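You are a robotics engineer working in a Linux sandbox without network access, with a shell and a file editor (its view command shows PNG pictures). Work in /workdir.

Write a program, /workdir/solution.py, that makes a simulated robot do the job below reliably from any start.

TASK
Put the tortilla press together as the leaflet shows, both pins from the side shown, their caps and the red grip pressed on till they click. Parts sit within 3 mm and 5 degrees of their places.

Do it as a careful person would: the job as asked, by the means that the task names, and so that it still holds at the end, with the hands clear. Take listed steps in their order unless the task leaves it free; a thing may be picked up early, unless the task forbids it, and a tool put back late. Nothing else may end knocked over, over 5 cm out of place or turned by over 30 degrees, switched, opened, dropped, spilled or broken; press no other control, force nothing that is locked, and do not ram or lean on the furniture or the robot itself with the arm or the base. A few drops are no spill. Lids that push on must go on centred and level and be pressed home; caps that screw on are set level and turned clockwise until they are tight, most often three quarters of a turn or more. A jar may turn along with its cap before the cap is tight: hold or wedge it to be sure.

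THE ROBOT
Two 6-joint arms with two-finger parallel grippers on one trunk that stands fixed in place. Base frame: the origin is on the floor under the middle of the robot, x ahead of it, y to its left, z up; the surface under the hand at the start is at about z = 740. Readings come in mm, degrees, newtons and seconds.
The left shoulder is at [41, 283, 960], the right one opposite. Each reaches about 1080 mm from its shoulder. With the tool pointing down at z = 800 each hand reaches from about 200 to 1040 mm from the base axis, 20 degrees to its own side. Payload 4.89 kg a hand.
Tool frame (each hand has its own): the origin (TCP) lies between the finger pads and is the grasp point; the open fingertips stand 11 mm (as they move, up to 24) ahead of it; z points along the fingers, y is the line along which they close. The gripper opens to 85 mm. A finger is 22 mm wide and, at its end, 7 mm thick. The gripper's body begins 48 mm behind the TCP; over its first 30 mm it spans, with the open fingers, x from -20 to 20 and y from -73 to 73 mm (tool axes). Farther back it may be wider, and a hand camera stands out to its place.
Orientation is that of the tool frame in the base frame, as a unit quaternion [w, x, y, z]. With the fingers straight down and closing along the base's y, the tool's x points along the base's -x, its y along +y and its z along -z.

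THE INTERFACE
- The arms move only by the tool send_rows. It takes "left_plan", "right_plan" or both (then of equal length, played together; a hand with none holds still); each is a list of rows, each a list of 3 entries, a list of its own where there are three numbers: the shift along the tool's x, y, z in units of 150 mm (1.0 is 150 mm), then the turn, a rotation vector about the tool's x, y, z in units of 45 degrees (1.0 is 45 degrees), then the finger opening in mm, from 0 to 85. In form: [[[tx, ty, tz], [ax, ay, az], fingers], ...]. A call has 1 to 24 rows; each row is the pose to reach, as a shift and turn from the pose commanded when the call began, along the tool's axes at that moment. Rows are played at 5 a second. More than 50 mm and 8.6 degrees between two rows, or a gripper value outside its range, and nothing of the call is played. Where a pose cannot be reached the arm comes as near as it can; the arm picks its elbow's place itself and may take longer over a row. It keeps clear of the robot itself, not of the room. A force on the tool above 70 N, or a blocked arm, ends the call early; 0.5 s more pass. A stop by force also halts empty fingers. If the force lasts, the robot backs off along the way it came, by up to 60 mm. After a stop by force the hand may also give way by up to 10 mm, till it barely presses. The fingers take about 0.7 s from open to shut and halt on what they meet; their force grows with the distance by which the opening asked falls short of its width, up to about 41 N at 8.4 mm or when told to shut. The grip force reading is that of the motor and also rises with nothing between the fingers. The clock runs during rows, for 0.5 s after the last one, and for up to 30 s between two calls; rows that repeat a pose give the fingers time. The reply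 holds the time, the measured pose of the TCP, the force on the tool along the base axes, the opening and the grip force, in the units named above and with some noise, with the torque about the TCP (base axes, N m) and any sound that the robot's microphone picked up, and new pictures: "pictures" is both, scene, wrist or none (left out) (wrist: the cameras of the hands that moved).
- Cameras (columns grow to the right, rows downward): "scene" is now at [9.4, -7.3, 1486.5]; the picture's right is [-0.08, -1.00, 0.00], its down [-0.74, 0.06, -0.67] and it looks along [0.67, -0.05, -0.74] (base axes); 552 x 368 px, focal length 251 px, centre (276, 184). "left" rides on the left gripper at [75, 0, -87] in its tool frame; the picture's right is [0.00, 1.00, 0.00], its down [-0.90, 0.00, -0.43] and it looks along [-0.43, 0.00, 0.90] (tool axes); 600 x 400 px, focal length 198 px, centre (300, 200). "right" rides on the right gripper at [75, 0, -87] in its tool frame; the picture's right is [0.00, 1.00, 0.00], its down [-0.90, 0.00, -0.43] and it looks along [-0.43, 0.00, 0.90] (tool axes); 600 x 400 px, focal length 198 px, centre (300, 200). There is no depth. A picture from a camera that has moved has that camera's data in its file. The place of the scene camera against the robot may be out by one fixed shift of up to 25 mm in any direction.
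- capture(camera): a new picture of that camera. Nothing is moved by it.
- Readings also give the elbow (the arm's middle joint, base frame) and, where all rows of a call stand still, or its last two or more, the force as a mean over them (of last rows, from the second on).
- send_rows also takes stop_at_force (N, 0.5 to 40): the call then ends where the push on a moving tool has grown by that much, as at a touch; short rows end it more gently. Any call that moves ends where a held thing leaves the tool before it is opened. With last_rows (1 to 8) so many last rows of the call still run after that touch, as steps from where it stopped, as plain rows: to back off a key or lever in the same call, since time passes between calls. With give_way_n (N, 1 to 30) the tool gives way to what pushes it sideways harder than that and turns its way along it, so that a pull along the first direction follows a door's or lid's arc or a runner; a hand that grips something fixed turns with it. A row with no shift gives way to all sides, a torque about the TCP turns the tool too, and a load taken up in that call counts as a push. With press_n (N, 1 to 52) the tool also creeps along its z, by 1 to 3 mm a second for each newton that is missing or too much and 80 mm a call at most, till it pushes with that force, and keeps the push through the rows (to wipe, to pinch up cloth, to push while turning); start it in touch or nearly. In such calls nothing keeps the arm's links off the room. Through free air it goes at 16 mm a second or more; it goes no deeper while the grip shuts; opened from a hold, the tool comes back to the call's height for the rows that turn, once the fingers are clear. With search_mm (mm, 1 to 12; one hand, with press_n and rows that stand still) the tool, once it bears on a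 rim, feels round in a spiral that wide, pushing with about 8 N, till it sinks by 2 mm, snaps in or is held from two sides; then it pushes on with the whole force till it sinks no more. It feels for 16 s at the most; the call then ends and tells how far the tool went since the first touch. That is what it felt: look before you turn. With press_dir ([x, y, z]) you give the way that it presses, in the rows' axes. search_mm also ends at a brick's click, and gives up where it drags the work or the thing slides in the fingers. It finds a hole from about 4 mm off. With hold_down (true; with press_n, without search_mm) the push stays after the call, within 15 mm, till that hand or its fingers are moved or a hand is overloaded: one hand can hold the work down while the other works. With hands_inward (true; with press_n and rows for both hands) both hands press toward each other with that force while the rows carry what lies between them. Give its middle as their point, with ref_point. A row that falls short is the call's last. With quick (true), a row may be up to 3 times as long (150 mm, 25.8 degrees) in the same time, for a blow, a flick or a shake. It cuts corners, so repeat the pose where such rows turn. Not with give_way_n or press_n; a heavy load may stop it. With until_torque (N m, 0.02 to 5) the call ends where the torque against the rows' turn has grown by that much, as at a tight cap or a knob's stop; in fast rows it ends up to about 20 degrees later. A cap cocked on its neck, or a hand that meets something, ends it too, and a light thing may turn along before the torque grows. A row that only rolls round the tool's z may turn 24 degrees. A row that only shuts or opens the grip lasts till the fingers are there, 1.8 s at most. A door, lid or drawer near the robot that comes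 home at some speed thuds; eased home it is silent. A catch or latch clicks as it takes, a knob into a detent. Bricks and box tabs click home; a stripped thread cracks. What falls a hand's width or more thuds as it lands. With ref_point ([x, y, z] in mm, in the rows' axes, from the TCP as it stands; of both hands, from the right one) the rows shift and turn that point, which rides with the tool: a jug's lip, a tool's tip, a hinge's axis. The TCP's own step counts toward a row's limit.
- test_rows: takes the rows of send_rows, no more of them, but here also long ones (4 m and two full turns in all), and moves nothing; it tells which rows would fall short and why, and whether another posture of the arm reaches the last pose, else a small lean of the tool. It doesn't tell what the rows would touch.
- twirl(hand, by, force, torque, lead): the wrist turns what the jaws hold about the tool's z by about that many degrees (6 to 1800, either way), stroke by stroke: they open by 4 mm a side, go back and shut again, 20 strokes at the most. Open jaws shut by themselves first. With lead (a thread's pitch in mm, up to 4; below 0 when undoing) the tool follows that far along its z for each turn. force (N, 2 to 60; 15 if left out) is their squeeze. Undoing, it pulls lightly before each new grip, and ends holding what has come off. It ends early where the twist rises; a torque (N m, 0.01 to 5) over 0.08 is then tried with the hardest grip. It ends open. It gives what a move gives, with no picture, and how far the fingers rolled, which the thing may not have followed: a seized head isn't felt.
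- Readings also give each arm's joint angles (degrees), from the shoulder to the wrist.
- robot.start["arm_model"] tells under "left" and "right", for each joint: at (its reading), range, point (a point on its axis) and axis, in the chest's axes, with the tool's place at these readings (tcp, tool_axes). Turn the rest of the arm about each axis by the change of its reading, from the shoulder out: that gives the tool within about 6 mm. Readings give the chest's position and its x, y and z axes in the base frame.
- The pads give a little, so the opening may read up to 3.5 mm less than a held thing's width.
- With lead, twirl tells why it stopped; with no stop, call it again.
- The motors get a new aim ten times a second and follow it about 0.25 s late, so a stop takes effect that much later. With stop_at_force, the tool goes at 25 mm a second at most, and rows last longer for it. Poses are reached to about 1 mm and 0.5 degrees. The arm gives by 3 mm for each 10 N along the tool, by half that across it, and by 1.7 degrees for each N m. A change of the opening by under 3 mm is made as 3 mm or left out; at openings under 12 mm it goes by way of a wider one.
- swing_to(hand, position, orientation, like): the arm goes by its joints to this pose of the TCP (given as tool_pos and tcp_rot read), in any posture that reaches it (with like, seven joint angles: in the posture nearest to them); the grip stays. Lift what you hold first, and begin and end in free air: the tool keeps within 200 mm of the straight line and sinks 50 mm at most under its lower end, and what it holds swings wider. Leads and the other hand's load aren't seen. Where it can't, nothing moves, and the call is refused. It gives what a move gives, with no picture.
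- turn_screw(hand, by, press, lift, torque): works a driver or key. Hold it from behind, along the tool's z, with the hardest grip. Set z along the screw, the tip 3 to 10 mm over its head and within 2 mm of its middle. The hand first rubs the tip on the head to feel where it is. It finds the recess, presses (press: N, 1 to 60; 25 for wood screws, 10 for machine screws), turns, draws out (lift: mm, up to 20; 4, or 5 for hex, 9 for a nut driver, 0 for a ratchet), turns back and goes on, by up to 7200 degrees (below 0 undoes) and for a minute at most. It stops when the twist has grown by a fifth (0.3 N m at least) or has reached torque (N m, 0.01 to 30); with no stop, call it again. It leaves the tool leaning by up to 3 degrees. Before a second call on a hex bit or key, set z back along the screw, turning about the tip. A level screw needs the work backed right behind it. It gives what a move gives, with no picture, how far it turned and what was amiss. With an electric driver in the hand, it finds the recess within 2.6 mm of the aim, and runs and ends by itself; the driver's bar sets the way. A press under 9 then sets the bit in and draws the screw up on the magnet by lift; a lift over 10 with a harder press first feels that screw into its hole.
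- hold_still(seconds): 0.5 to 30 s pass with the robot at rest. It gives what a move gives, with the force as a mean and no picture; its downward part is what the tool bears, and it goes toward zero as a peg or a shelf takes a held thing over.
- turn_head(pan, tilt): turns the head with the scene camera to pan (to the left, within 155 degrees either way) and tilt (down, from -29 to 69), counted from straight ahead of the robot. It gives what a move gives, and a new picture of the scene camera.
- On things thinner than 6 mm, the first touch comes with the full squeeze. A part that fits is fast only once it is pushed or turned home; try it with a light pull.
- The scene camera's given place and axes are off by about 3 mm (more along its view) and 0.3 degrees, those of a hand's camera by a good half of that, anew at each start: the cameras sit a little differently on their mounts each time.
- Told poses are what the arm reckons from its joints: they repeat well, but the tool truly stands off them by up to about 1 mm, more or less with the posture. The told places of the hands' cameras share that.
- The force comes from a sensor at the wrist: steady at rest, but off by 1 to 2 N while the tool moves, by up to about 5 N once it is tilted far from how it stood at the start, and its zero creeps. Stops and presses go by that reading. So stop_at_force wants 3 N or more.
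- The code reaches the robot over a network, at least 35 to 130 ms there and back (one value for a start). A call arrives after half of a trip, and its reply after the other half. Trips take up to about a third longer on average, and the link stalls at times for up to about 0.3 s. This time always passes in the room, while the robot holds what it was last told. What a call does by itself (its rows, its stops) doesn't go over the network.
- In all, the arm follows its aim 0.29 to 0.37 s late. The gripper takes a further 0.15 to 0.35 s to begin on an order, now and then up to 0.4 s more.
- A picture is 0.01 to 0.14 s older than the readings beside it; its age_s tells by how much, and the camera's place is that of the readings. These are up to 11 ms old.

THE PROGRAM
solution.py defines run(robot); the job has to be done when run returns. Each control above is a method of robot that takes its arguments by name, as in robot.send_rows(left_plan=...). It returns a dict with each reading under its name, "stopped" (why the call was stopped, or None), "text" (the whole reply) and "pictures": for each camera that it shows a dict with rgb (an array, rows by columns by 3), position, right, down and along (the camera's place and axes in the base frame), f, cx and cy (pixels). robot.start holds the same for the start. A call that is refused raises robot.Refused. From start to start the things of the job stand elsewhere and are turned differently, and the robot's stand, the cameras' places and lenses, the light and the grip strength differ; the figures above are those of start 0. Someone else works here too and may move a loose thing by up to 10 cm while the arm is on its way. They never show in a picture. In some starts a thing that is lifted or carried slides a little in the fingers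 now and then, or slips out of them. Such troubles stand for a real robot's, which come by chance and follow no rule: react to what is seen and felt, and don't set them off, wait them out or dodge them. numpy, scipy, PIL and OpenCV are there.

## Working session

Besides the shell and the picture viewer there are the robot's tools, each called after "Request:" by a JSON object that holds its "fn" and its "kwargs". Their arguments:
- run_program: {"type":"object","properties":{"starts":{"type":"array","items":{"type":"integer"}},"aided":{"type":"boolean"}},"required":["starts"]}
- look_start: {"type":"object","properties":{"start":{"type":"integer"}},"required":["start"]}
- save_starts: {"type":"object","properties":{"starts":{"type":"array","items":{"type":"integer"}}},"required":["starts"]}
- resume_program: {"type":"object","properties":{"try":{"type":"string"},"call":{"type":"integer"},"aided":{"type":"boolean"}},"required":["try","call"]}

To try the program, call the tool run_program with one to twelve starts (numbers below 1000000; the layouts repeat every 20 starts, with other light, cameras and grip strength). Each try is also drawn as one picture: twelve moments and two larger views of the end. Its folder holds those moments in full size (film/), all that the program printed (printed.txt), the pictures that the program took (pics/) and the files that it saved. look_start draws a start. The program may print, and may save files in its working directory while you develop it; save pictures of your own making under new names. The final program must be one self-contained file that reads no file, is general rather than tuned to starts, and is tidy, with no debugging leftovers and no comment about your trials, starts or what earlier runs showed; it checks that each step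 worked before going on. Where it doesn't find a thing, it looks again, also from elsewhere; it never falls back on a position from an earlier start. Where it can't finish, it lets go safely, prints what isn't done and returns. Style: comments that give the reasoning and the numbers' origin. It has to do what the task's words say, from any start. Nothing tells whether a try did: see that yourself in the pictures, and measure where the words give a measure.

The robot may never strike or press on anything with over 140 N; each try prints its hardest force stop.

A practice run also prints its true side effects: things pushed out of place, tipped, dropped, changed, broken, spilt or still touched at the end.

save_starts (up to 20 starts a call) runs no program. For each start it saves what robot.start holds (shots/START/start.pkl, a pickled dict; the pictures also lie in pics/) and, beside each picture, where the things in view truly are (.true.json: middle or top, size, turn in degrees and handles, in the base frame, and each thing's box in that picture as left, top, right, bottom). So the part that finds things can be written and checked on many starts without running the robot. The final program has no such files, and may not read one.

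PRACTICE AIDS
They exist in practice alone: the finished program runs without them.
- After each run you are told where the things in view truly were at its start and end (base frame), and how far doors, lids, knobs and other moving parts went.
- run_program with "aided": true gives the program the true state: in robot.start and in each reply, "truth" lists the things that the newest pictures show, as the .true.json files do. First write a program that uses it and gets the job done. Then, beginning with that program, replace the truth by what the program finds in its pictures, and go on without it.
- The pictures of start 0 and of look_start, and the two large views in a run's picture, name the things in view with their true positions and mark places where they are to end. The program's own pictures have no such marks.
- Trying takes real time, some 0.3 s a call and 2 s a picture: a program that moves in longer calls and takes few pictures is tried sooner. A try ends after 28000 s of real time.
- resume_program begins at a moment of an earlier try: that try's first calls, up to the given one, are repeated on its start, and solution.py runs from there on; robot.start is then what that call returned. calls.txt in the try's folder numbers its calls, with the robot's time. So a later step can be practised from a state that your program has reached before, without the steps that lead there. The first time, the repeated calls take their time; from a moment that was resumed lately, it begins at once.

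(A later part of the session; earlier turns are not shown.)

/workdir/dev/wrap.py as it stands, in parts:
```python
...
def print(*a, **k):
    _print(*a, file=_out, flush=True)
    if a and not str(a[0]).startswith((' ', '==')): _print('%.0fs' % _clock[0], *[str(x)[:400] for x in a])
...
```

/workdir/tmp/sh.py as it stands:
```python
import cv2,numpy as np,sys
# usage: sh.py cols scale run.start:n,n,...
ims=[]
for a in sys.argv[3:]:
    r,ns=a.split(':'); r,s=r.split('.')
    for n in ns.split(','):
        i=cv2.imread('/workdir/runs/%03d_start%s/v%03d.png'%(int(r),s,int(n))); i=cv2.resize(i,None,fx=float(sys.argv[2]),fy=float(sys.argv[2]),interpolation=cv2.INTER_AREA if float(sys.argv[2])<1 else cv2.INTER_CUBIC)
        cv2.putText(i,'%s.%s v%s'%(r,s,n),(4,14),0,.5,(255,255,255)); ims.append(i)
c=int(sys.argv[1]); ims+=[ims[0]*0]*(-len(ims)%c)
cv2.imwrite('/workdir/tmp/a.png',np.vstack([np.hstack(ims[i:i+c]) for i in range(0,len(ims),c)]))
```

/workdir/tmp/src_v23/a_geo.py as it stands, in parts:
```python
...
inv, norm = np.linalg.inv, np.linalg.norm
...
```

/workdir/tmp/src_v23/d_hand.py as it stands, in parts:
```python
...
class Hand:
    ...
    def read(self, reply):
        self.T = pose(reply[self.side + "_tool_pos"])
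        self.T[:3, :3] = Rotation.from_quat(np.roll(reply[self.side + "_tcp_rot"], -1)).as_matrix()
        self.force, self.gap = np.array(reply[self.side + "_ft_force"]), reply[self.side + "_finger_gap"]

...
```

Request:
{"fn": "run_program", "kwargs": {"starts": [41,42,43,44,45,46,47,48,49,50,51], "aided": true}}

```text
start 41: the program ran to its end; ended at 1360 s after 689 calls; force stops 0; side effects: none; picture: runs/024_start41/film.png
truly, at the start (base frame, mm): press base middle [578.0, -109.0, 774.0], turned 90.0 degrees; press plate middle [689.0, 187.0, 753.0], turned 62.0 degrees; press lever middle [551.0, -355.0, 762.0], turned -10.0 degrees; hinge pin middle [668.0, -315.0, 755.0], turned -102.0 degrees; hinge pin middle [717.0, -325.0, 755.0], turned -102.0 degrees; lever grip middle [832.0, -324.0, 752.0], turned 160.0 degrees; pin cap middle [574.0, 347.0, 748.0], turned 92.0 degrees; pin cap middle [745.0, 343.0, 748.0], turned 53.0 degrees; narrow drying board middle [549.0, -363.0, 747.0], turned -100.0 degrees; pin rest middle [692.0, -320.0, 746.0], turned -102.0 degrees; instruction leaflet middle [958.0, 266.0, 873.0], turned -89.0 degrees
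truly, at the end (base frame, mm): press base middle [475.0, 99.0, 774.0], turned -88.0 degrees; press plate middle [461.0, 98.0, 776.0], turned -87.0 degrees; press lever middle [573.0, -172.0, 749.0], turned -172.0 degrees; hinge pin middle [376.0, 92.0, 772.0], turned 2.0 degrees; hinge pin middle [717.0, -325.0, 755.0], turned -99.0 degrees; lever grip middle [832.0, -324.0, 752.0], turned 160.0 degrees; pin cap middle [374.0, 126.0, 772.0], turned -178.0 degrees; pin cap middle [846.0, 232.0, 748.0], turned 141.0 degrees; narrow drying board middle [547.0, -363.0, 747.0], turned -99.0 degrees; pin rest middle [692.0, -320.0, 746.0], turned -102.0 degrees
116s Looking again: the fingers missed the base.
323s Looking again: [test] dropped the plate.
439s Looking again: [test] dropped the plate's pin.
613s Looking again: [test] dropped the plate's cap.
784s Looking again: [test] dropped the lever.
847s Looking again: the fingers missed the lever.
914s Looking again: the fingers missed the lever.
982s Looking again: the fingers missed the lever.
1049s Looking again: the fingers missed the lever.
1083s Looking again: the lever may lie under the press.
1251s Looking again: the fingers missed the lever.
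1316s Looking again: the fingers missed the lever.
1360s Not done: lever, lever's pin, lever's cap, grip.

start 42: the program ran to its end; ended at 1177 s after 611 calls; force stops 0; side effects: none; picture: runs/024_start42/film.png
truly, at the start (base frame, mm): press base middle [588.0, 11.0, 774.0], turned -78.0 degrees; press plate middle [608.0, 243.0, 753.0], turned -101.0 degrees; press lever middle [671.0, -275.0, 762.0], turned 6.0 degrees; hinge pin middle [842.0, -74.0, 755.0], turned -54.0 degrees; hinge pin middle [882.0, -45.0, 755.0], turned -54.0 degrees; lever grip middle [906.0, -265.0, 752.0], turned 175.0 degrees; pin cap middle [559.0, 396.0, 748.0], turned 122.0 degrees; pin cap middle [675.0, 440.0, 748.0], turned 127.0 degrees; narrow drying board middle [672.0, -283.0, 747.0], turned -84.0 degrees
truly, at the end (base frame, mm): press base middle [535.0, 49.0, 774.0], turned -86.0 degrees; press plate middle [522.0, 48.0, 776.0], turned -86.0 degrees; press lever middle [534.0, 50.0, 797.0], turned -86.0 degrees; hinge pin middle [636.0, 54.0, 797.0], turned -176.0 degrees; hinge pin middle [436.0, 39.0, 773.0], turned 3.0 degrees; lever grip middle [436.0, 43.0, 797.0], turned -17.0 degrees; pin cap middle [633.0, 87.0, 797.0], turned 4.0 degrees; pin cap middle [434.0, 72.0, 773.0], turned -109.0 degrees; narrow drying board middle [672.0, -283.0, 747.0], turned -84.0 degrees
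102s Looking again: the plate slipped out of the fingers.
208s Looking again: [test] dropped the plate's pin.
254s Looking again: the pin lies too near the press.
499s Looking again: [test] dropped the plate's cap.
739s Looking again: [test] dropped the lever's pin.
914s Looking again: [test] dropped the lever's cap.
1177s The press is put together.

start 43: the program ran to its end; ended at 1221 s after 631 calls; force stops 0; side effects: none; picture: runs/024_start43/film.png
truly, at the start (base frame, mm): press base middle [812.0, -115.0, 774.0], turned -95.0 degrees; press plate middle [666.0, 180.0, 753.0], turned -29.0 degrees; press lever middle [567.0, -363.0, 762.0], turned 19.0 degrees; hinge pin middle [834.0, -279.0, 755.0], turned -121.0 degrees; hinge pin middle [877.0, -305.0, 755.0], turned -121.0 degrees; lever grip middle [734.0, -368.0, 752.0], turned -180.0 degrees; pin cap middle [732.0, 375.0, 748.0], turned 58.0 degrees; pin cap middle [782.0, 371.0, 748.0], turned 124.0 degrees; narrow drying board middle [569.0, -370.0, 747.0], turned -71.0 degrees; pin rest middle [855.0, -292.0, 746.0], turned -121.0 degrees; instruction leaflet middle [917.0, 310.0, 873.0], turned -91.0 degrees
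truly, at the end (base frame, mm): press base middle [538.0, -4.0, 774.0], turned -92.0 degrees; press plate middle [524.0, -3.0, 776.0], turned -92.0 degrees; press lever middle [536.0, -3.0, 797.0], turned -92.0 degrees; hinge pin middle [638.0, -10.0, 797.0], turned -2.0 degrees; hinge pin middle [438.0, -3.0, 772.0], turned 176.0 degrees; lever grip middle [439.0, 0.0, 797.0], turned -92.0 degrees; pin cap middle [439.0, 30.0, 772.0], turned -2.0 degrees; pin cap middle [639.0, 24.0, 797.0], turned -180.0 degrees; narrow drying board middle [569.0, -370.0, 747.0], turned -71.0 degrees; pin rest middle [856.0, -292.0, 746.0], turned -121.0 degrees; instruction leaflet middle [917.0, 310.0, 873.0], turned -91.0 degrees
246s Looking again: [test] dropped the plate's pin.
308s Looking again: the fingers met something at the pin.
393s Looking again: the fingers met something at the pin.
551s Looking again: [test] dropped the plate's cap.
791s Looking again: [test] dropped the lever's pin.
1058s Looking again: [test] dropped the grip.
1221s The press is put together.

start 44: the program ran to its end; ended at 1035 s after 513 calls; force stops 0; side effects: none; picture: runs/024_start44/film.png
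truly, at the start (base frame, mm): press base middle [691.0, -24.0, 774.0], turned -63.0 degrees; press plate middle [497.0, 219.0, 753.0], turned 100.0 degrees; press lever middle [610.0, -338.0, 762.0], turned 19.0 degrees; hinge pin middle [792.0, -246.0, 755.0], turned -90.0 degrees; hinge pin middle [842.0, -246.0, 755.0], turned -90.0 degrees; lever grip middle [846.0, -412.0, 752.0], turned 157.0 degrees; pin cap middle [733.0, 353.0, 748.0], turned 94.0 degrees; pin cap middle [579.0, 351.0, 748.0], turned 118.0 degrees; narrow drying board middle [613.0, -346.0, 747.0], turned -71.0 degrees; instruction leaflet middle [890.0, 353.0, 873.0], turned -94.0 degrees; pin rest middle [817.0, -246.0, 746.0], turned -90.0 degrees
truly, at the end (base frame, mm): press base middle [522.0, -22.0, 774.0], turned -87.0 degrees; press plate middle [508.0, -22.0, 776.0], turned -87.0 degrees; press lever middle [520.0, -22.0, 797.0], turned -87.0 degrees; hinge pin middle [422.0, -30.0, 772.0], turned -150.0 degrees; hinge pin middle [622.0, -19.0, 797.0], turned -175.0 degrees; lever grip middle [423.0, -27.0, 797.0], turned 93.0 degrees; pin cap middle [420.0, 3.0, 773.0], turned -3.0 degrees; pin cap middle [620.0, 14.0, 797.0], turned 3.0 degrees; narrow drying board middle [613.0, -345.0, 747.0], turned -71.0 degrees; pin rest middle [817.0, -246.0, 746.0], turned -90.0 degrees; instruction leaflet middle [890.0, 353.0, 873.0], turned -94.0 degrees
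168s Looking again: [test] dropped the plate.
368s Looking again: [test] dropped the plate's cap.
543s Looking again: [test] dropped the lever.
869s Looking again: [test] dropped the grip.
1035s The press is put together.

start 45: the program ran to its end; ended at 1190 s after 632 calls; force stops 0; side effects: none; picture: runs/024_start45/film.png
truly, at the start (base frame, mm): press base middle [622.0, -87.0, 774.0], turned 73.0 degrees; press plate middle [712.0, 160.0, 753.0], turned -165.0 degrees; press lever middle [507.0, -344.0, 762.0], turned -25.0 degrees; hinge pin middle [871.0, -173.0, 755.0], turned -105.0 degrees; hinge pin middle [920.0, -186.0, 755.0], turned -105.0 degrees; lever grip middle [786.0, -378.0, 752.0], turned 149.0 degrees; pin cap middle [528.0, 271.0, 748.0], turned 60.0 degrees; pin cap middle [587.0, 368.0, 748.0], turned 69.0 degrees; narrow drying board middle [503.0, -351.0, 747.0], turned -115.0 degrees
truly, at the end (base frame, mm): press base middle [522.0, 22.0, 774.0], turned -86.0 degrees; press plate middle [509.0, 20.0, 776.0], turned -86.0 degrees; press lever middle [521.0, 21.0, 797.0], turned -85.0 degrees; hinge pin middle [623.0, 26.0, 797.0], turned -177.0 degrees; hinge pin middle [423.0, 12.0, 773.0], turned -163.0 degrees; lever grip middle [423.0, 13.0, 797.0], turned -85.0 degrees; pin cap middle [620.0, 60.0, 797.0], turned 3.0 degrees; pin cap middle [421.0, 45.0, 773.0], turned -160.0 degrees; narrow drying board middle [497.0, -354.0, 747.0], turned -115.0 degrees
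242s Looking again: [test] dropped the plate.
351s Looking again: [test] dropped the plate's pin.
608s Looking again: the lever slipped out of the fingers.
709s Looking again: the pin lies too near the press.
1025s Looking again: [test] dropped the grip.
1190s The press is put together.

start 46: the program ran to its end; ended at 1016 s after 525 calls; force stops 0; side effects: none; picture: runs/024_start46/film.png
truly, at the start (base frame, mm): press base middle [595.0, -7.0, 774.0], turned 95.0 degrees; press plate middle [652.0, 236.0, 753.0], turned -161.0 degrees; press lever middle [488.0, -281.0, 762.0], turned 18.0 degrees; hinge pin middle [725.0, -214.0, 755.0], turned -65.0 degrees; hinge pin middle [770.0, -193.0, 755.0], turned -65.0 degrees; lever grip middle [630.0, -360.0, 752.0], turned -168.0 degrees; pin cap middle [561.0, 422.0, 748.0], turned 121.0 degrees; pin cap middle [697.0, 416.0, 748.0], turned 106.0 degrees; narrow drying board middle [490.0, -288.0, 747.0], turned -72.0 degrees; pin rest middle [748.0, -203.0, 746.0], turned -65.0 degrees
truly, at the end (base frame, mm): press base middle [505.0, 37.0, 774.0], turned -93.0 degrees; press plate middle [491.0, 38.0, 776.0], turned -93.0 degrees; press lever middle [503.0, 38.0, 797.0], turned -93.0 degrees; hinge pin middle [405.0, 40.0, 772.0], turned 180.0 degrees; hinge pin middle [605.0, 30.0, 797.0], turned 179.0 degrees; lever grip middle [406.0, 44.0, 797.0], turned -80.0 degrees; pin cap middle [407.0, 73.0, 772.0], turned -5.0 degrees; pin cap middle [607.0, 63.0, 797.0], turned 179.0 degrees; narrow drying board middle [502.0, -326.0, 747.0], turned -68.0 degrees; pin rest middle [748.0, -203.0, 746.0], turned -65.0 degrees; instruction leaflet middle [915.0, 288.0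, 873.0], turned -83.0 degrees
244s Looking again: [test] dropped the plate.
352s Looking again: [test] dropped the plate's pin.
613s Looking again: [test] dropped the lever.
1016s The press is put together.

start 47: the program ran to its end; ended at 1147 s after 577 calls; force stops 0; side effects: none; picture: runs/024_start47/film.png
truly, at the start (base frame, mm): press base middle [655.0, -88.0, 774.0], turned 0.0 degrees; press plate middle [652.0, 168.0, 753.0], turned -106.0 degrees; press lever middle [499.0, -330.0, 762.0], turned 3.0 degrees; hinge pin middle [639.0, -272.0, 755.0], turned -115.0 degrees; hinge pin middle [684.0, -293.0, 755.0], turned -115.0 degrees; lever grip middle [694.0, -427.0, 752.0], turned 168.0 degrees; pin cap middle [671.0, 381.0, 748.0], turned 94.0 degrees; pin cap middle [703.0, 322.0, 748.0], turned 65.0 degrees; pin rest middle [662.0, -283.0, 746.0], turned -115.0 degrees; narrow drying board middle [499.0, -337.0, 747.0], turned -87.0 degrees; instruction leaflet middle [892.0, 127.0, 873.0], turned -92.0 degrees
truly, at the end (base frame, mm): press base middle [491.0, -21.0, 774.0], turned -87.0 degrees; press plate middle [477.0, -23.0, 776.0], turned -87.0 degrees; press lever middle [489.0, -21.0, 797.0], turned -87.0 degrees; hinge pin middle [391.0, -29.0, 772.0], turned -2.0 degrees; hinge pin middle [591.0, -19.0, 797.0], turned 4.0 degrees; lever grip middle [392.0, -25.0, 797.0], turned -87.0 degrees; pin cap middle [390.0, 5.0, 772.0], turned -178.0 degrees; pin cap middle [590.0, 14.0, 797.0], turned -177.0 degrees; narrow drying board middle [499.0, -337.0, 747.0], turned -87.0 degrees; pin rest middle [662.0, -283.0, 746.0], turned -115.0 degrees
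261s Looking again: [test] dropped the plate.
464s Looking again: [test] dropped the plate's cap.
706s Looking again: [test] dropped the lever's pin.
983s Looking again: [test] dropped the grip.
1147s The press is put together.

start 48: the program ran to its end; ended at 1069 s after 554 calls; force stops 0; side effects: none; picture: runs/024_start48/film.png
truly, at the start (base frame, mm): press base middle [623.0, -3.0, 774.0], turned 92.0 degrees; press plate middle [556.0, 233.0, 753.0], turned -27.0 degrees; press lever middle [558.0, -278.0, 762.0], turned -19.0 degrees; hinge pin middle [725.0, -195.0, 755.0], turned -63.0 degrees; hinge pin middle [770.0, -172.0, 755.0], turned -63.0 degrees; lever grip middle [728.0, -300.0, 752.0], turned -174.0 degrees; pin cap middle [708.0, 311.0, 748.0], turned 112.0 degrees; pin cap middle [734.0, 270.0, 748.0], turned 66.0 degrees; instruction leaflet middle [890.0, 162.0, 873.0], turned -85.0 degrees; narrow drying board middle [555.0, -285.0, 747.0], turned -109.0 degrees; pin rest middle [748.0, -184.0, 746.0], turned -63.0 degrees
truly, at the end (base frame, mm): press base middle [505.0, 6.0, 774.0], turned -91.0 degrees; press plate middle [491.0, 6.0, 776.0], turned -92.0 degrees; press lever middle [504.0, 6.0, 797.0], turned -92.0 degrees; hinge pin middle [405.0, 6.0, 772.0], turned -172.0 degrees; hinge pin middle [605.0, 1.0, 797.0], turned -180.0 degrees; lever grip middle [406.0, 9.0, 797.0], turned -92.0 degrees; pin cap middle [406.0, 40.0, 773.0], turned -7.0 degrees; pin cap middle [606.0, 34.0, 797.0], turned 180.0 degrees; narrow drying board middle [557.0, -284.0, 747.0], turned -110.0 degrees; pin rest middle [748.0, -184.0, 746.0], turned -63.0 degrees
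236s Looking again: [test] dropped the plate.
524s Looking again: [test] dropped the lever.
732s Looking again: [test] dropped the lever's cap.
901s Looking again: [test] dropped the grip.
1069s The press is put together.

start 49: the program ran to its end; ended at 1255 s after 679 calls; force stops 0; side effects: none; picture: runs/024_start49/film.png
truly, at the start (base frame, mm): press base middle [618.0, -39.0, 774.0], turned 65.0 degrees; press plate middle [749.0, 201.0, 753.0], turned -82.0 degrees; press lever middle [649.0, -374.0, 762.0], turned -6.0 degrees; hinge pin middle [820.0, -196.0, 755.0], turned -127.0 degrees; hinge pin middle [860.0, -227.0, 755.0], turned -127.0 degrees; lever grip middle [921.0, -341.0, 752.0], turned 176.0 degrees; pin cap middle [567.0, 311.0, 748.0], turned 63.0 degrees; pin cap middle [890.0, 335.0, 748.0], turned 63.0 degrees; narrow drying board middle [648.0, -381.0, 747.0], turned -96.0 degrees; pin rest middle [840.0, -211.0, 746.0], turned -127.0 degrees; instruction leaflet middle [1024.0, 255.0, 873.0], turned -88.0 degrees
truly, at the end (base frame, mm): press base middle [624.0, 99.0, 774.0], turned -87.0 degrees; press plate middle [610.0, 97.0, 776.0], turned -87.0 degrees; press lever middle [625.0, 61.0, 781.0], turned 138.0 degrees; hinge pin middle [524.0, 91.0, 772.0], turned 0.0 degrees; hinge pin middle [851.0, -182.0, 755.0], turned -119.0 degrees; lever grip middle [921.0, -341.0, 752.0], turned 176.0 degrees; narrow drying board middle [648.0, -381.0, 747.0], turned -96.0 degrees; pin rest middle [840.0, -211.0, 746.0], turned -127.0 degrees
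86s Looking again: the fingers missed the base.
274s Looking again: [test] dropped the plate.
380s Looking again: [test] dropped the plate's pin.
545s Looking again: [test] dropped the plate's cap.
722s Looking again: [test] dropped the lever.
788s Looking again: the fingers missed the lever.
836s Looking again: the lever is not where it was.
883s Looking again: the lever is not where it was.
937s Looking again: the right hand did not get where it should.
944s Looking again: the right hand did not get where it should.
975s Looking again: the lever may lie under the press.
1080s Looking again: the right hand did not get where it should.
1145s Looking again: the fingers missed the lever.
1212s Looking again: the fingers missed the lever.
1255s Not done: lever, lever's pin, lever's cap, grip.

start 50: the program ran to its end; ended at 1390 s after 707 calls; force stops 0; side effects: none; picture: runs/024_start50/film.png
truly, at the start (base frame, mm): press base middle [853.0, -110.0, 774.0], turned 97.0 degrees; press plate middle [743.0, 180.0, 753.0], turned -43.0 degrees; press lever middle [565.0, -261.0, 762.0], turned 13.0 degrees; hinge pin middle [790.0, -276.0, 755.0], turned -106.0 degrees; hinge pin middle [838.0, -290.0, 755.0], turned -106.0 degrees; lever grip middle [714.0, -418.0, 752.0], turned 161.0 degrees; pin cap middle [710.0, 352.0, 748.0], turned 63.0 degrees; pin cap middle [874.0, 338.0, 748.0], turned 73.0 degrees; narrow drying board middle [567.0, -269.0, 747.0], turned -77.0 degrees; pin rest middle [814.0, -283.0, 746.0], turned -106.0 degrees; instruction leaflet middle [1028.0, 239.0, 873.0], turned -88.0 degrees
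truly, at the end (base frame, mm): press base middle [536.0, 37.0, 774.0], turned -93.0 degrees; press plate middle [522.0, 38.0, 776.0], turned -94.0 degrees; press lever middle [534.0, 37.0, 797.0], turned 87.0 degrees; hinge pin middle [436.0, 40.0, 772.0], turned -9.0 degrees; hinge pin middle [636.0, 28.0, 797.0], turned 178.0 degrees; lever grip middle [437.0, 41.0, 797.0], turned 1.0 degrees; pin cap middle [638.0, 62.0, 797.0], turned 177.0 degrees; pin cap middle [437.0, 73.0, 772.0], turned -172.0 degrees; narrow drying board middle [571.0, -273.0, 747.0], turned -77.0 degrees; pin rest middle [814.0, -283.0, 746.0], turned -106.0 degrees
321s Looking again: [test] dropped the plate.
430s Looking again: [test] dropped the plate's pin.
593s Looking again: [test] dropped the plate's cap.
759s Looking again: [test] dropped the lever.
986s Looking again: the cap stood on its end.
1062s Looking again: [test] dropped the lever's cap.
1229s Looking again: [test] dropped the grip.
1390s The press is put together.

start 51: the program ran to its end; ended at 1210 s after 606 calls; force stops 0; side effects: none; picture: runs/024_start51/film.png
truly, at the start (base frame, mm): press base middle [581.0, -6.0, 774.0], turned -103.0 degrees; press plate middle [617.0, 251.0, 753.0], turned -165.0 degrees; press lever middle [538.0, -260.0, 762.0], turned 21.0 degrees; hinge pin middle [767.0, -174.0, 755.0], turned -89.0 degrees; hinge pin middle [817.0, -173.0, 755.0], turned -89.0 degrees; lever grip middle [760.0, -333.0, 752.0], turned 168.0 degrees; pin cap middle [490.0, 454.0, 748.0], turned 66.0 degrees; pin cap middle [703.0, 409.0, 748.0], turned 64.0 degrees; narrow drying board middle [540.0, -267.0, 747.0], turned -69.0 degrees; instruction leaflet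 middle [869.0, 275.0, 873.0], turned -86.0 degrees; pin rest middle [792.0, -174.0, 746.0], turned -89.0 degrees
truly, at the end (base frame, mm): press base middle [525.0, 21.0, 774.0], turned -94.0 degrees; press plate middle [511.0, 22.0, 776.0], turned -94.0 degrees; press lever middle [523.0, 21.0, 797.0], turned -93.0 degrees; hinge pin middle [425.0, 25.0, 773.0], turned -163.0 degrees; hinge pin middle [625.0, 12.0, 797.0], turned -3.0 degrees; lever grip middle [426.0, 27.0, 797.0], turned 87.0 degrees; pin cap middle [627.0, 45.0, 797.0], turned 176.0 degrees; pin cap middle [428.0, 59.0, 773.0], turned -12.0 degrees; narrow drying board middle [540.0, -267.0, 747.0], turned -69.0 degrees; instruction leaflet middle [869.0, 275.0, 873.0], turned -86.0 degrees; pin rest middle [792.0, -173.0, 746.0], turned -89.0 degrees
110s Looking again: [test] dropped the plate.
315s Looking again: [test] dropped the plate's cap.
502s Looking again: [test] dropped the lever.
619s Looking again: [test] dropped the lever's pin.
795s Looking again: [test] dropped the lever's cap.
871s Looking again: the cap stood on its end.
1043s Looking again: [test] dropped the grip.
1210s The press is put together.
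```

```bash
cd /workdir; sed -n '/DROP lever /,$p' runs/024_start41/log.txt | cut -c1-190 | head -32; echo ----46; sed -n '/DROP lever /,$p' runs/024_start46/log.txt | cut -c1-190 | head -18;  echo ----50; sed -n '/DROP lever /,$p' runs/024_start50/log.txt | cut -c1-190 | head -22; echo ---49; sed -n '/DROP lever /,$p' runs/024_start49/log.txt | grep -v "fit.*inspect\|  off" | cut -c1-170 | head -50
```

```text
  DROP lever row 9 of 40 [ 552.4 -244.1  855. ]
Looking again: [test] dropped the lever.
  fit 1338 inspect [102, 103] base 0.59 e [1.2 0.5 0.4] 0.0 t0 | plate 0.96 e [1.  0.2 1. ] 0.3 t0 | pin 0.80 e [ 1.  -0.2  1.4] -89.1 t90 | cap 0.89 e [1.3 0.3 1.4] -94.8 t90 | lever 0.08 e
  off plate [0.5 0.3] plate's pin [0.1 1.4] plate's cap [0.3 0.6]
== ('lay_in', 'lever') 815s #404 cpu 73
  recognise [97] 1.51 lever 0.00 e [ 4.2  0.1 -0.8] -90.3 t91
  recognise [98] 0.76 lever 0.00 e [280.5 411.   13. ] 172.1 t91
  recognise [99] 1.45 lever 0.00 e [ 1.8 -1.6 13. ] -90.6 t91
  recognise [100] 0.87 lever 0.00 e [290.2 456.8  13. ] -8.1 t91
  recognise [101] 0.70 lever 0.00 e [378.8 225.8  -0.8] -97.4 t91
  recognise [102, 103] 1.19 lever 0.00 e [ 35.6 -12.5 -21.4] -91.7 t91
  recognise [105, 104] 1.34 lever 0.00 e [ 0.7 -0.1 -0.4] -90.3 t91
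  refine 1508 [105, 104] lever 0.74 e [ 0.6 -0.1 -0.5] -90.4 t91 [29 32 28  1  0] slant 1
  refine 1599 [105, 104, 106] lever 0.72 e [ 0.1 -0.2 -0.6] -90.3 t91 [41 33 72 52 73] slant 1
  fit 1606 find [106] lever 0.71 e [-0.4 -0.1 -0.6] -90.2 t91
   845s #413 play r [ 558.4 -172.1  766.6] F [-1.4  0.4  0.1] gap 32.5  
Looking again: the fingers missed the lever.
  fit 1607 inspect [113, 114] base 0.58 e [1.4 0.4 0.3] 0.1 t0 | plate 0.95 e [1.1 0.2 0.9] 0.4 t0 | pin 0.83 e [ 1.1 -0.4  1.3] -89.2 t90 | cap 0.92 e [1.3 0.2 1.4] -94.8 t90 | lever 0.11 e
  off plate [0.5 0.3] plate's pin [0.1 1.4] plate's cap [0.2 0.8]
== ('lay_in', 'lever') 880s #437 cpu 91
  recognise [108] 1.10 lever 0.00 e [ 4.  -0.1 -0.8] -90.3 t91
  recognise [109] 0.83 lever 0.00 e [279.5 436.6  13. ] 171.8 t91
  recognise [110] 1.11 lever 0.00 e [ 1.6 -3.4 13. ] -90.7 t91
  recognise [111] 0.83 lever 0.00 e [289.1 453.2  13. ] -8.4 t91
  recognise [112] 0.69 lever 0.00 e [354.6 212.2  13. ] 81.9 t91
  recognise [113, 114] 1.15 lever 0.00 e [ 36.3 -10.5 -19. ] -91.1 t91
  recognise [116, 115] 1.27 lever 0.00 e [-0.8 -0.5  1.6] -90.5 t91
  refine 1780 [116, 115] lever 0.66 e [-0.9 -0.4 -0.2] -90.4 t91 [32 33 12  1  0] slant 1
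  refine 1871 [116, 115, 117] lever 0.67 e [-0.6 -0.3 -0.3] -90.3 t91 [48 32 67 51 73] slant 1
  fit 1878 find [117] lever 0.74 e [-0.4 -0.4 -0.3] -90.3 t91
   912s #446 play r [ 557.7 -172.5  767.2] F [-1.7  0.2  0. ] gap 31.9  
Looking again: the fingers missed the lever.
----46
  DROP lever row 19 of 36 [505.2 -67.8 854. ]
Looking again: [test] dropped the lever.
  fit 915 inspect [83, 84] base 0.56 e [ 1.1  0.6 -0.6] -0.2 t0 | plate 0.87 e [ 0.9  0.8 -0.1] -0.4 t0 | pin 0.73 e [0.5 0.5 0.5] 86.1 t90 | cap 0.76 e [0.9 0.9 0.5] 93.6 t90 | lever 0.08 e
  off plate [0.8 0.2] plate's pin [0.2 0.8] plate's cap [0.3 0.1]
== ('lay_in', 'lever') 644s #344 cpu 55
  recognise [77] 1.11 lever 0.00 e [-16.3   4.   14. ] -178.5 t91
  recognise [78] 1.56 lever 0.00 e [4.9 2.4 0.2] 0.0 t91
  recognise [79] 1.39 lever 0.00 e [-12.6   0.2  14. ] -179.0 t91
  recognise [80] 1.43 lever 0.00 e [ 1.8 -8.8 14. ] -0.6 t91
  recognise [81] 0.87 lever 0.00 e [318.4 378.3  14. ] 53.4 t91
  recognise [83, 84] 1.53 lever 0.00 e [0.4 1.  0.2] 0.0 t91
  recognise [86, 85] 1.48 lever 0.00 e [ 1.8  0.8 -0.1] -0.0 t91
  refine 1092 [86, 85] lever 0.86 e [ 1.7  0.8 -0.2] -0.0 t91 [28 28 25  2  1] slant 1
  refine 1183 [86, 85, 87] lever 0.86 e [ 2.2  1.3 -0.1] 0.1 t91 [54 41 86 60 86] slant 1
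  fit 1190 find [87] lever 0.89 e [ 2.1  1.6 -0.1] 0.1 t91
   676s #353 play r [491.4 -93.6 766.4] F [0.2 0.1 0.4] gap 32.0  
  fit 1196 sight [88] lever 0.67 e [-0.7 -0.4 -0.2] 0.5 t90 | base 0.71 e [-0.7 -0.  -0.4] -0.3 t0 | plate 0.98 e [-0.9  0.   0.1] -0.6 t0 | pin 0.00 e [-1.3 -0.   0.6] 86.0 t90 | cap 0.00 e
  slid [ 1.1  0.6  0.2  0.1  0.3 -0. ] gap 16.0
----50
  DROP lever row 13 of 36 [ 558.8 -116.   855.3]
Looking again: [test] dropped the lever.
  fit 1346 inspect [98, 99] base 0.57 e [ 0.6 -0.3 -0.4] -0.0 t0 | plate 0.96 e [ 0.3 -0.   0.1] 0.5 t0 | pin 0.68 e [-0.1 -0.8  0.6] -84.6 t90 | cap 0.84 e [-0.2 -0.4 -0.3] -124.9 t90 | lev
  off plate [1.4 0.3] plate's pin [0.2 1. ] plate's cap [0.3 0.6]
== ('lay_in', 'lever') 789s #419 cpu 72
  recognise [92] 1.55 lever 0.00 e [1.9 1.  0.2] -180.0 t91
  recognise [93] 1.46 lever 0.00 e [5.6 3.7 0.2] -179.5 t91
  recognise [94] 1.55 lever 0.00 e [1.6 2.1 0.2] -179.5 t91
  recognise [95] 1.44 lever 0.00 e [3.8 3.  0.2] -179.5 t91
  recognise [96] 0.89 lever 0.00 e [377.6 304.1  14. ] 62.5 t91
  recognise [97] 0.90 lever 0.00 e [378.8 221.5  14. ] -117.7 t91
  recognise [98, 99] 1.55 lever 0.00 e [0.7 0.7 0.1] -179.6 t91
  recognise [101, 100] 1.48 lever 0.00 e [ 1.7  1.  -0.1] -179.6 t91
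  refine 1519 [101, 100] lever 0.81 e [ 1.6  0.9 -0.1] -179.6 t91 [45 25  2  1  1] slant 1
  refine 1610 [101, 100, 102] lever 0.81 e [ 2.7  1.6 -0.1] -179.5 t91 [56 38 80 57 80] slant 1
  fit 1617 find [102] lever 0.83 e [ 3.   1.7 -0.1] -179.5 t91
   818s #428 play r [542.7 -96.1 766.1] F [-0.3  0.5  0. ] gap 31.9  
  fit 1623 sight [103] lever 0.66 e [-0.4 -0.1 -1.2] 179.7 t90 | base 0.60 e [-0.9 -1.  -0.3] 0.1 t0 | plate 0.96 e [-1.3 -0.9  0.1] 0.6 t0 | pin 0.00 e [-403.6  328.3   17.7] 10.5 t90 | cap
  slid [ 2.4  0.2  0.7  0.   1.1 -0. ] gap 16.0
   829s #433 play r [546.1  35.5 815.8] F [-0.8  0.3 -1.2] gap 16.0 TOUCH 
  fit 1624 inspect [104, 105] base 0.57 e [ 0.4 -0.4 -0.6] -0.0 t0 | plate 0.95 e [ 0.3 -0.1 -0.2] 0.5 t0 | pin 0.67 e [-0.2 -0.8  0.4] -84.6 t90 | cap 0.84 e [-0.3 -0.3 -0.6] -119.8 t90 | l
  off plate [1.4 0.2] plate's pin [0.3 0.9] plate's cap [0.2 0.5] lever [1.3 0.5]
---49
  DROP lever row 36 of 40 [549.5 -10.7 841.8]
Looking again: [test] dropped the lever.
== ('lay_in', 'lever') 755s #399 cpu 74
  recognise [93] 0.95 lever 0.00 e [ 14.1 -17.5 -19. ] 122.7 t86
  recognise [94] 0.69 lever 0.00 e [-233.6 -484.6  -32.7] 39.6 t86
  recognise [95] 0.90 lever 0.00 e [  4.4 -15.8 -19. ] 122.4 t86
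  recognise [96] 0.85 lever 0.00 e [  5.8   9.7 -19. ] 116.9 t86
  recognise [97] 0.88 lever 0.00 e [387.6 277.8 -19. ] -138.4 t86
  recognise [98] 0.85 lever 0.00 e [390.1 198.  -19. ] 41.2 t86
  recognise [99, 100] 0.73 lever 0.00 e [-10.6   5.3  12.7] -62.4 t86
  recognise [102, 101] 0.78 lever 0.00 e [ 6.7 -0.9 -2. ] 119.8 t86
  refine 1545 [102, 101] lever 0.56 e [ 6.6 -1.  -1.9] 119.8 t86 [34 18  4  4  2] slant 5
  refine 1636 [102, 101, 103] lever 0.45 e [ 0.3  0.5 -1.8] 119.9 t86 [28 21 21 18 45] slant 4
  fit 1643 find [103] lever 0.38 e [ 0.1  0.3 -1.8] 119.9 t86
   787s #408 play r [556.1 -51.7 796.2] F [0.4 0.3 0.4] gap 32.4  
Looking again: the fingers missed the lever.
== ('lay_in', 'lever') 824s #433 cpu 93
  recognise [104] 0.72 lever 0.00 e [ 23.4 -35.  -32.8] 124.2 t86
  recognise [106] 0.69 lever 0.00 e [  4.6 -20.4 -19. ] 122.9 t86
  recognise [107] 0.63 lever 0.00 e [  6.4  13.4 -19. ] 116.3 t86
  recognise [108] 0.86 lever 0.00 e [388.8 209.7 -19. ] 41.5 t86
  recognise [109] 0.67 lever 0.00 e [389.7 140.6 -19. ] 41.2 t86
  recognise [110, 111] 0.72 lever 0.00 e [-10.4   5.2  12.6] -62.3 t86
  recognise [113, 112] 0.00 
Looking again: the lever is not where it was.
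== ('lay_in', 'lever') 870s #459 cpu 104
  recognise [114] 0.84 lever 0.00 e [145.4 -35.4 -19. ] -59.6 t86
  recognise [115] 0.67 lever 0.00 e [-228.9 -235.   -19. ] -139.9 t86
  recognise [116] 0.73 lever 0.00 e [504.4  75.5 -32.8] -62.5 t86
  recognise [117] 0.66 lever 0.00 e [  5.3   7.8 -19. ] 117.0 t86
  recognise [118] 0.82 lever 0.00 e [387.1 319.9 -19. ] 41.5 t86
  recognise [119] 0.66 lever 0.00 e [390.5 194.2 -19. ] 41.2 t86
  recognise [120, 121] 0.00 
  recognise [123, 122] 0.00 
Looking again: the lever is not where it was.
== ('lay_in', 'lever') 915s #485 cpu 115
  recognise [124] 0.71 lever 0.00 e [ 13.6 -16.9 -19. ] 122.6 t86
  recognise [125] 0.70 lever 0.00 e [-233.5 -485.3  -32.7] 39.6 t86
  recognise [126] 0.67 lever 0.00 e [  4.3 -16.2 -19. ] 122.3 t86
  recognise [127] 0.66 lever 0.00 e [  5.5  10.2 -19. ] 116.6 t86
  recognise [128] 0.86 lever 0.00 e [386.7 317.9 -19. ] 41.5 t86
  recognise [129] 0.62 lever 0.00 e [389.8 196.3 -19. ] 41.2 t86
  recognise [130, 131] 0.72 lever 0.00 e [-10.4   5.4  13.2] -62.3 t86
  recognise [133, 132] 0.71 lever 0.00 e [389.1 204.  -32.8] 40.6 t86
  refine 2107 [133, 132] lever 0.40 e [389.2 203.8 -32.9] 40.7 t86 [37 37 37 10  4] slant 1
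   937s #491 play r [789.4 123.6 878.8] F [ 0.4  0.5 -0.2] gap 60.5  ['right hand out of reach, approached as far as the arm can: row 5 (row 5: joint 3 at its end (1 is a
Looking again: the right hand did not get where it should.
   940s #494 play r [787.7 122.1 899.2] F [0.2 0.2 0.5] gap 60.5  ['right hand out of reach, approached as far as the arm can: row 1 (row 1: joint 3 at its end (1 is at t
   941s #495 play r [786.1 121.2 909.5] F [0.8 0.5 0.4] gap 60.5  ['right hand out of reach, approached as far as the arm can: row 1 (row 1: joint 3 at its end (1 is at t
   944s #497 play r [785.1 120.3 920.1] F [-0.1  0.5  0.2] gap 85.1  ['right hand out of reach, approached as far as the arm can: row 1 (row 1: joint 3 at its end (1 is a
```

```bash
cd /workdir && cat > tmp/tf.py <<'E'
import re,glob,collections,numpy as np,sys
T=collections.defaultdict(list);F=collections.defaultdict(list)
for f in glob.glob('/workdir/runs/%s_*/log.txt'%sys.argv[1]):
    for blk in open(f).read().split('\n== '):
        best=collections.defaultdict(float);fb=collections.defaultdict(float)
        for m in re.finditer(r'recognise \[(\d+)\] ([\d.]+) (\w+) 0.00 e \[(.*?)\]',blk):
            e=np.linalg.norm(np.array(m[4].split(),float)[:2]); d=best if e<40 else fb; d[m[3]]=max(d[m[3]],float(m[2]))
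        for k in best: T[k].append(best[k])
        for k in fb: F[k].append(fb[k])
np.set_printoptions(linewidth=200,precision=2)
for k in T: print(k,len(T[k]),'true low',np.sort(T[k])[:14],'\n     false high',len(F[k]),np.sort(F[k])[::-1][:14])
E
python tmp/tf.py 024; python tmp/sh.py 3 1 24.49:133,128,103 24.50:102,103 24.46:87; sed -n '/slid \[ 1.1  0.6/,$p' runs/024_start46/log.txt | grep -v "^  recog\|  off" | cut -c1-150 | head -20
```

```text
base 11 true low [1.53 1.54 1.54 1.57 1.58 1.61 1.63 1.65 1.66 1.66 1.73] 
     false high 0 []
plate 21 true low [0.89 1.16 1.21 1.33 1.34 1.35 1.38 1.43 1.77 1.78 1.79 1.8  1.81 1.82] 
     false high 0 []
pin 34 true low [0.68 0.83 0.91 0.95 1.01 1.02 1.03 1.1  1.15 1.21 1.25 1.25 1.26 1.26] 
     false high 9 [1.12 0.9  0.87 0.85 0.84 0.82 0.76 0.71 0.67]
cap 34 true low [1.16 1.18 1.19 1.2  1.3  1.41 1.41 1.48 1.5  1.52 1.55 1.56 1.56 1.56] 
     false high 18 [1.19 1.13 1.03 0.98 0.97 0.94 0.94 0.9  0.89 0.86 0.8  0.76 0.73 0.73]
lever 29 true low [0.66 0.69 0.71 0.71 0.89 0.9  0.95 1.08 1.11 1.12 1.12 1.14 1.17 1.21] 
     false high 29 [1.06 0.93 0.9  0.9  0.89 0.89 0.88 0.88 0.88 0.87 0.87 0.87 0.86 0.86]
grip 16 true low [1.35 1.37 1.76 1.79 1.79 1.79 1.79 1.8  1.8  1.8  1.81 1.82 1.82 1.83] 
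     false high 0 []
  slid [ 1.1  0.6  0.2  0.1  0.3 -0. ] gap 16.0
   688s #359 play r [516.5  37.1 815.2] F [ 0.5  0.1 -1.8] gap 16.0 TOUCH 
  fit 1197 inspect [89, 90] base 0.57 e [ 1.2  0.5 -0.6] -0.2 t0 | plate 0.97 e [ 1.   0.7 -0.1] -0.4 t0 | pin 0.75 e [0.5 0.4 0.4] 87.1 t90 | cap 0.7
== ('slide_on', "lever's pin") 700s #366 cpu 75
  refine 1370 [92, 91] pin 0.71 e [ 1.1 -0.3 -0. ] -2.8 t90 [70 63 65 18 17] slant 0
  refine 1461 [92, 91, 93] pin 0.76 e [ 0.9 -0.5  0. ] -3.6 t90 [75 30 50 20 75] slant 0
  fit 1468 find [93] pin 0.79 e [ 0.8 -0.6  0.1] -3.7 t90
   728s #375 play r [ 784.5 -221.9  772.8] F [ 0.5 -0.3  0.4] gap 34.4  
  fit 1470 sight [94, 95] pin 0.91 e [ 1.5 -0.3 -0.5] 40.7 t90 | base 0.49 e [ 1.3  0.3 -0.9] -0.4 t0 | plate 0.75 e [ 1.   0.3 -0.3] -0.6 t0 | pin 0.
  slid [-0.4  0.2  0.9  0.   0.   0.1] gap 18.4
  feel  short 0.0 aside [-0.9  0.   0.3]
  fit 1471 inspect [96, 97] base 0.55 e [ 1.3  0.6 -0.7] -0.2 t0 | plate 0.96 e [ 1.2  0.8 -0.2] -0.4 t0 | pin 0.72 e [0.6 0.4 0.3] 87.2 t90 | cap 0.7
== ('slide_on', "lever's cap") 794s #413 cpu 90
  refine 1632 [99, 98, 100] cap 0.97 e [-0.3 -0.  -0.1] -0.2 t90 [96 54 84 58] slant 0
  refine 1636 [99, 98, 100]  [58 61 58] slant 0
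  fit 1639 find [100] cap 0.97 e [-0.1  0.2 -0.1] -0.2 t90
   816s #422 play l [695.1 420.6 765.6] F [-0.4  0.5  1.2] gap 34.4  
   826s #425 play r [602.4 -31.2 804.6] F [ 1.8 -1.6  0.6] gap 0.0 TOUCH 
  fit 1641 sight [101, 102] cap 0.97 e [ 0.3 -0.8 -1.5] -105.0 t90 | base 0.33 e [-0.7 -1.  -0.6] -0.5 t0 | plate 0.78 e [-1.6 -0.7 -0.1] -0.5 t0 | pi
  slid [-0.8  0.1  1.5  0.2 -0.  -0. ] gap 18.4
```

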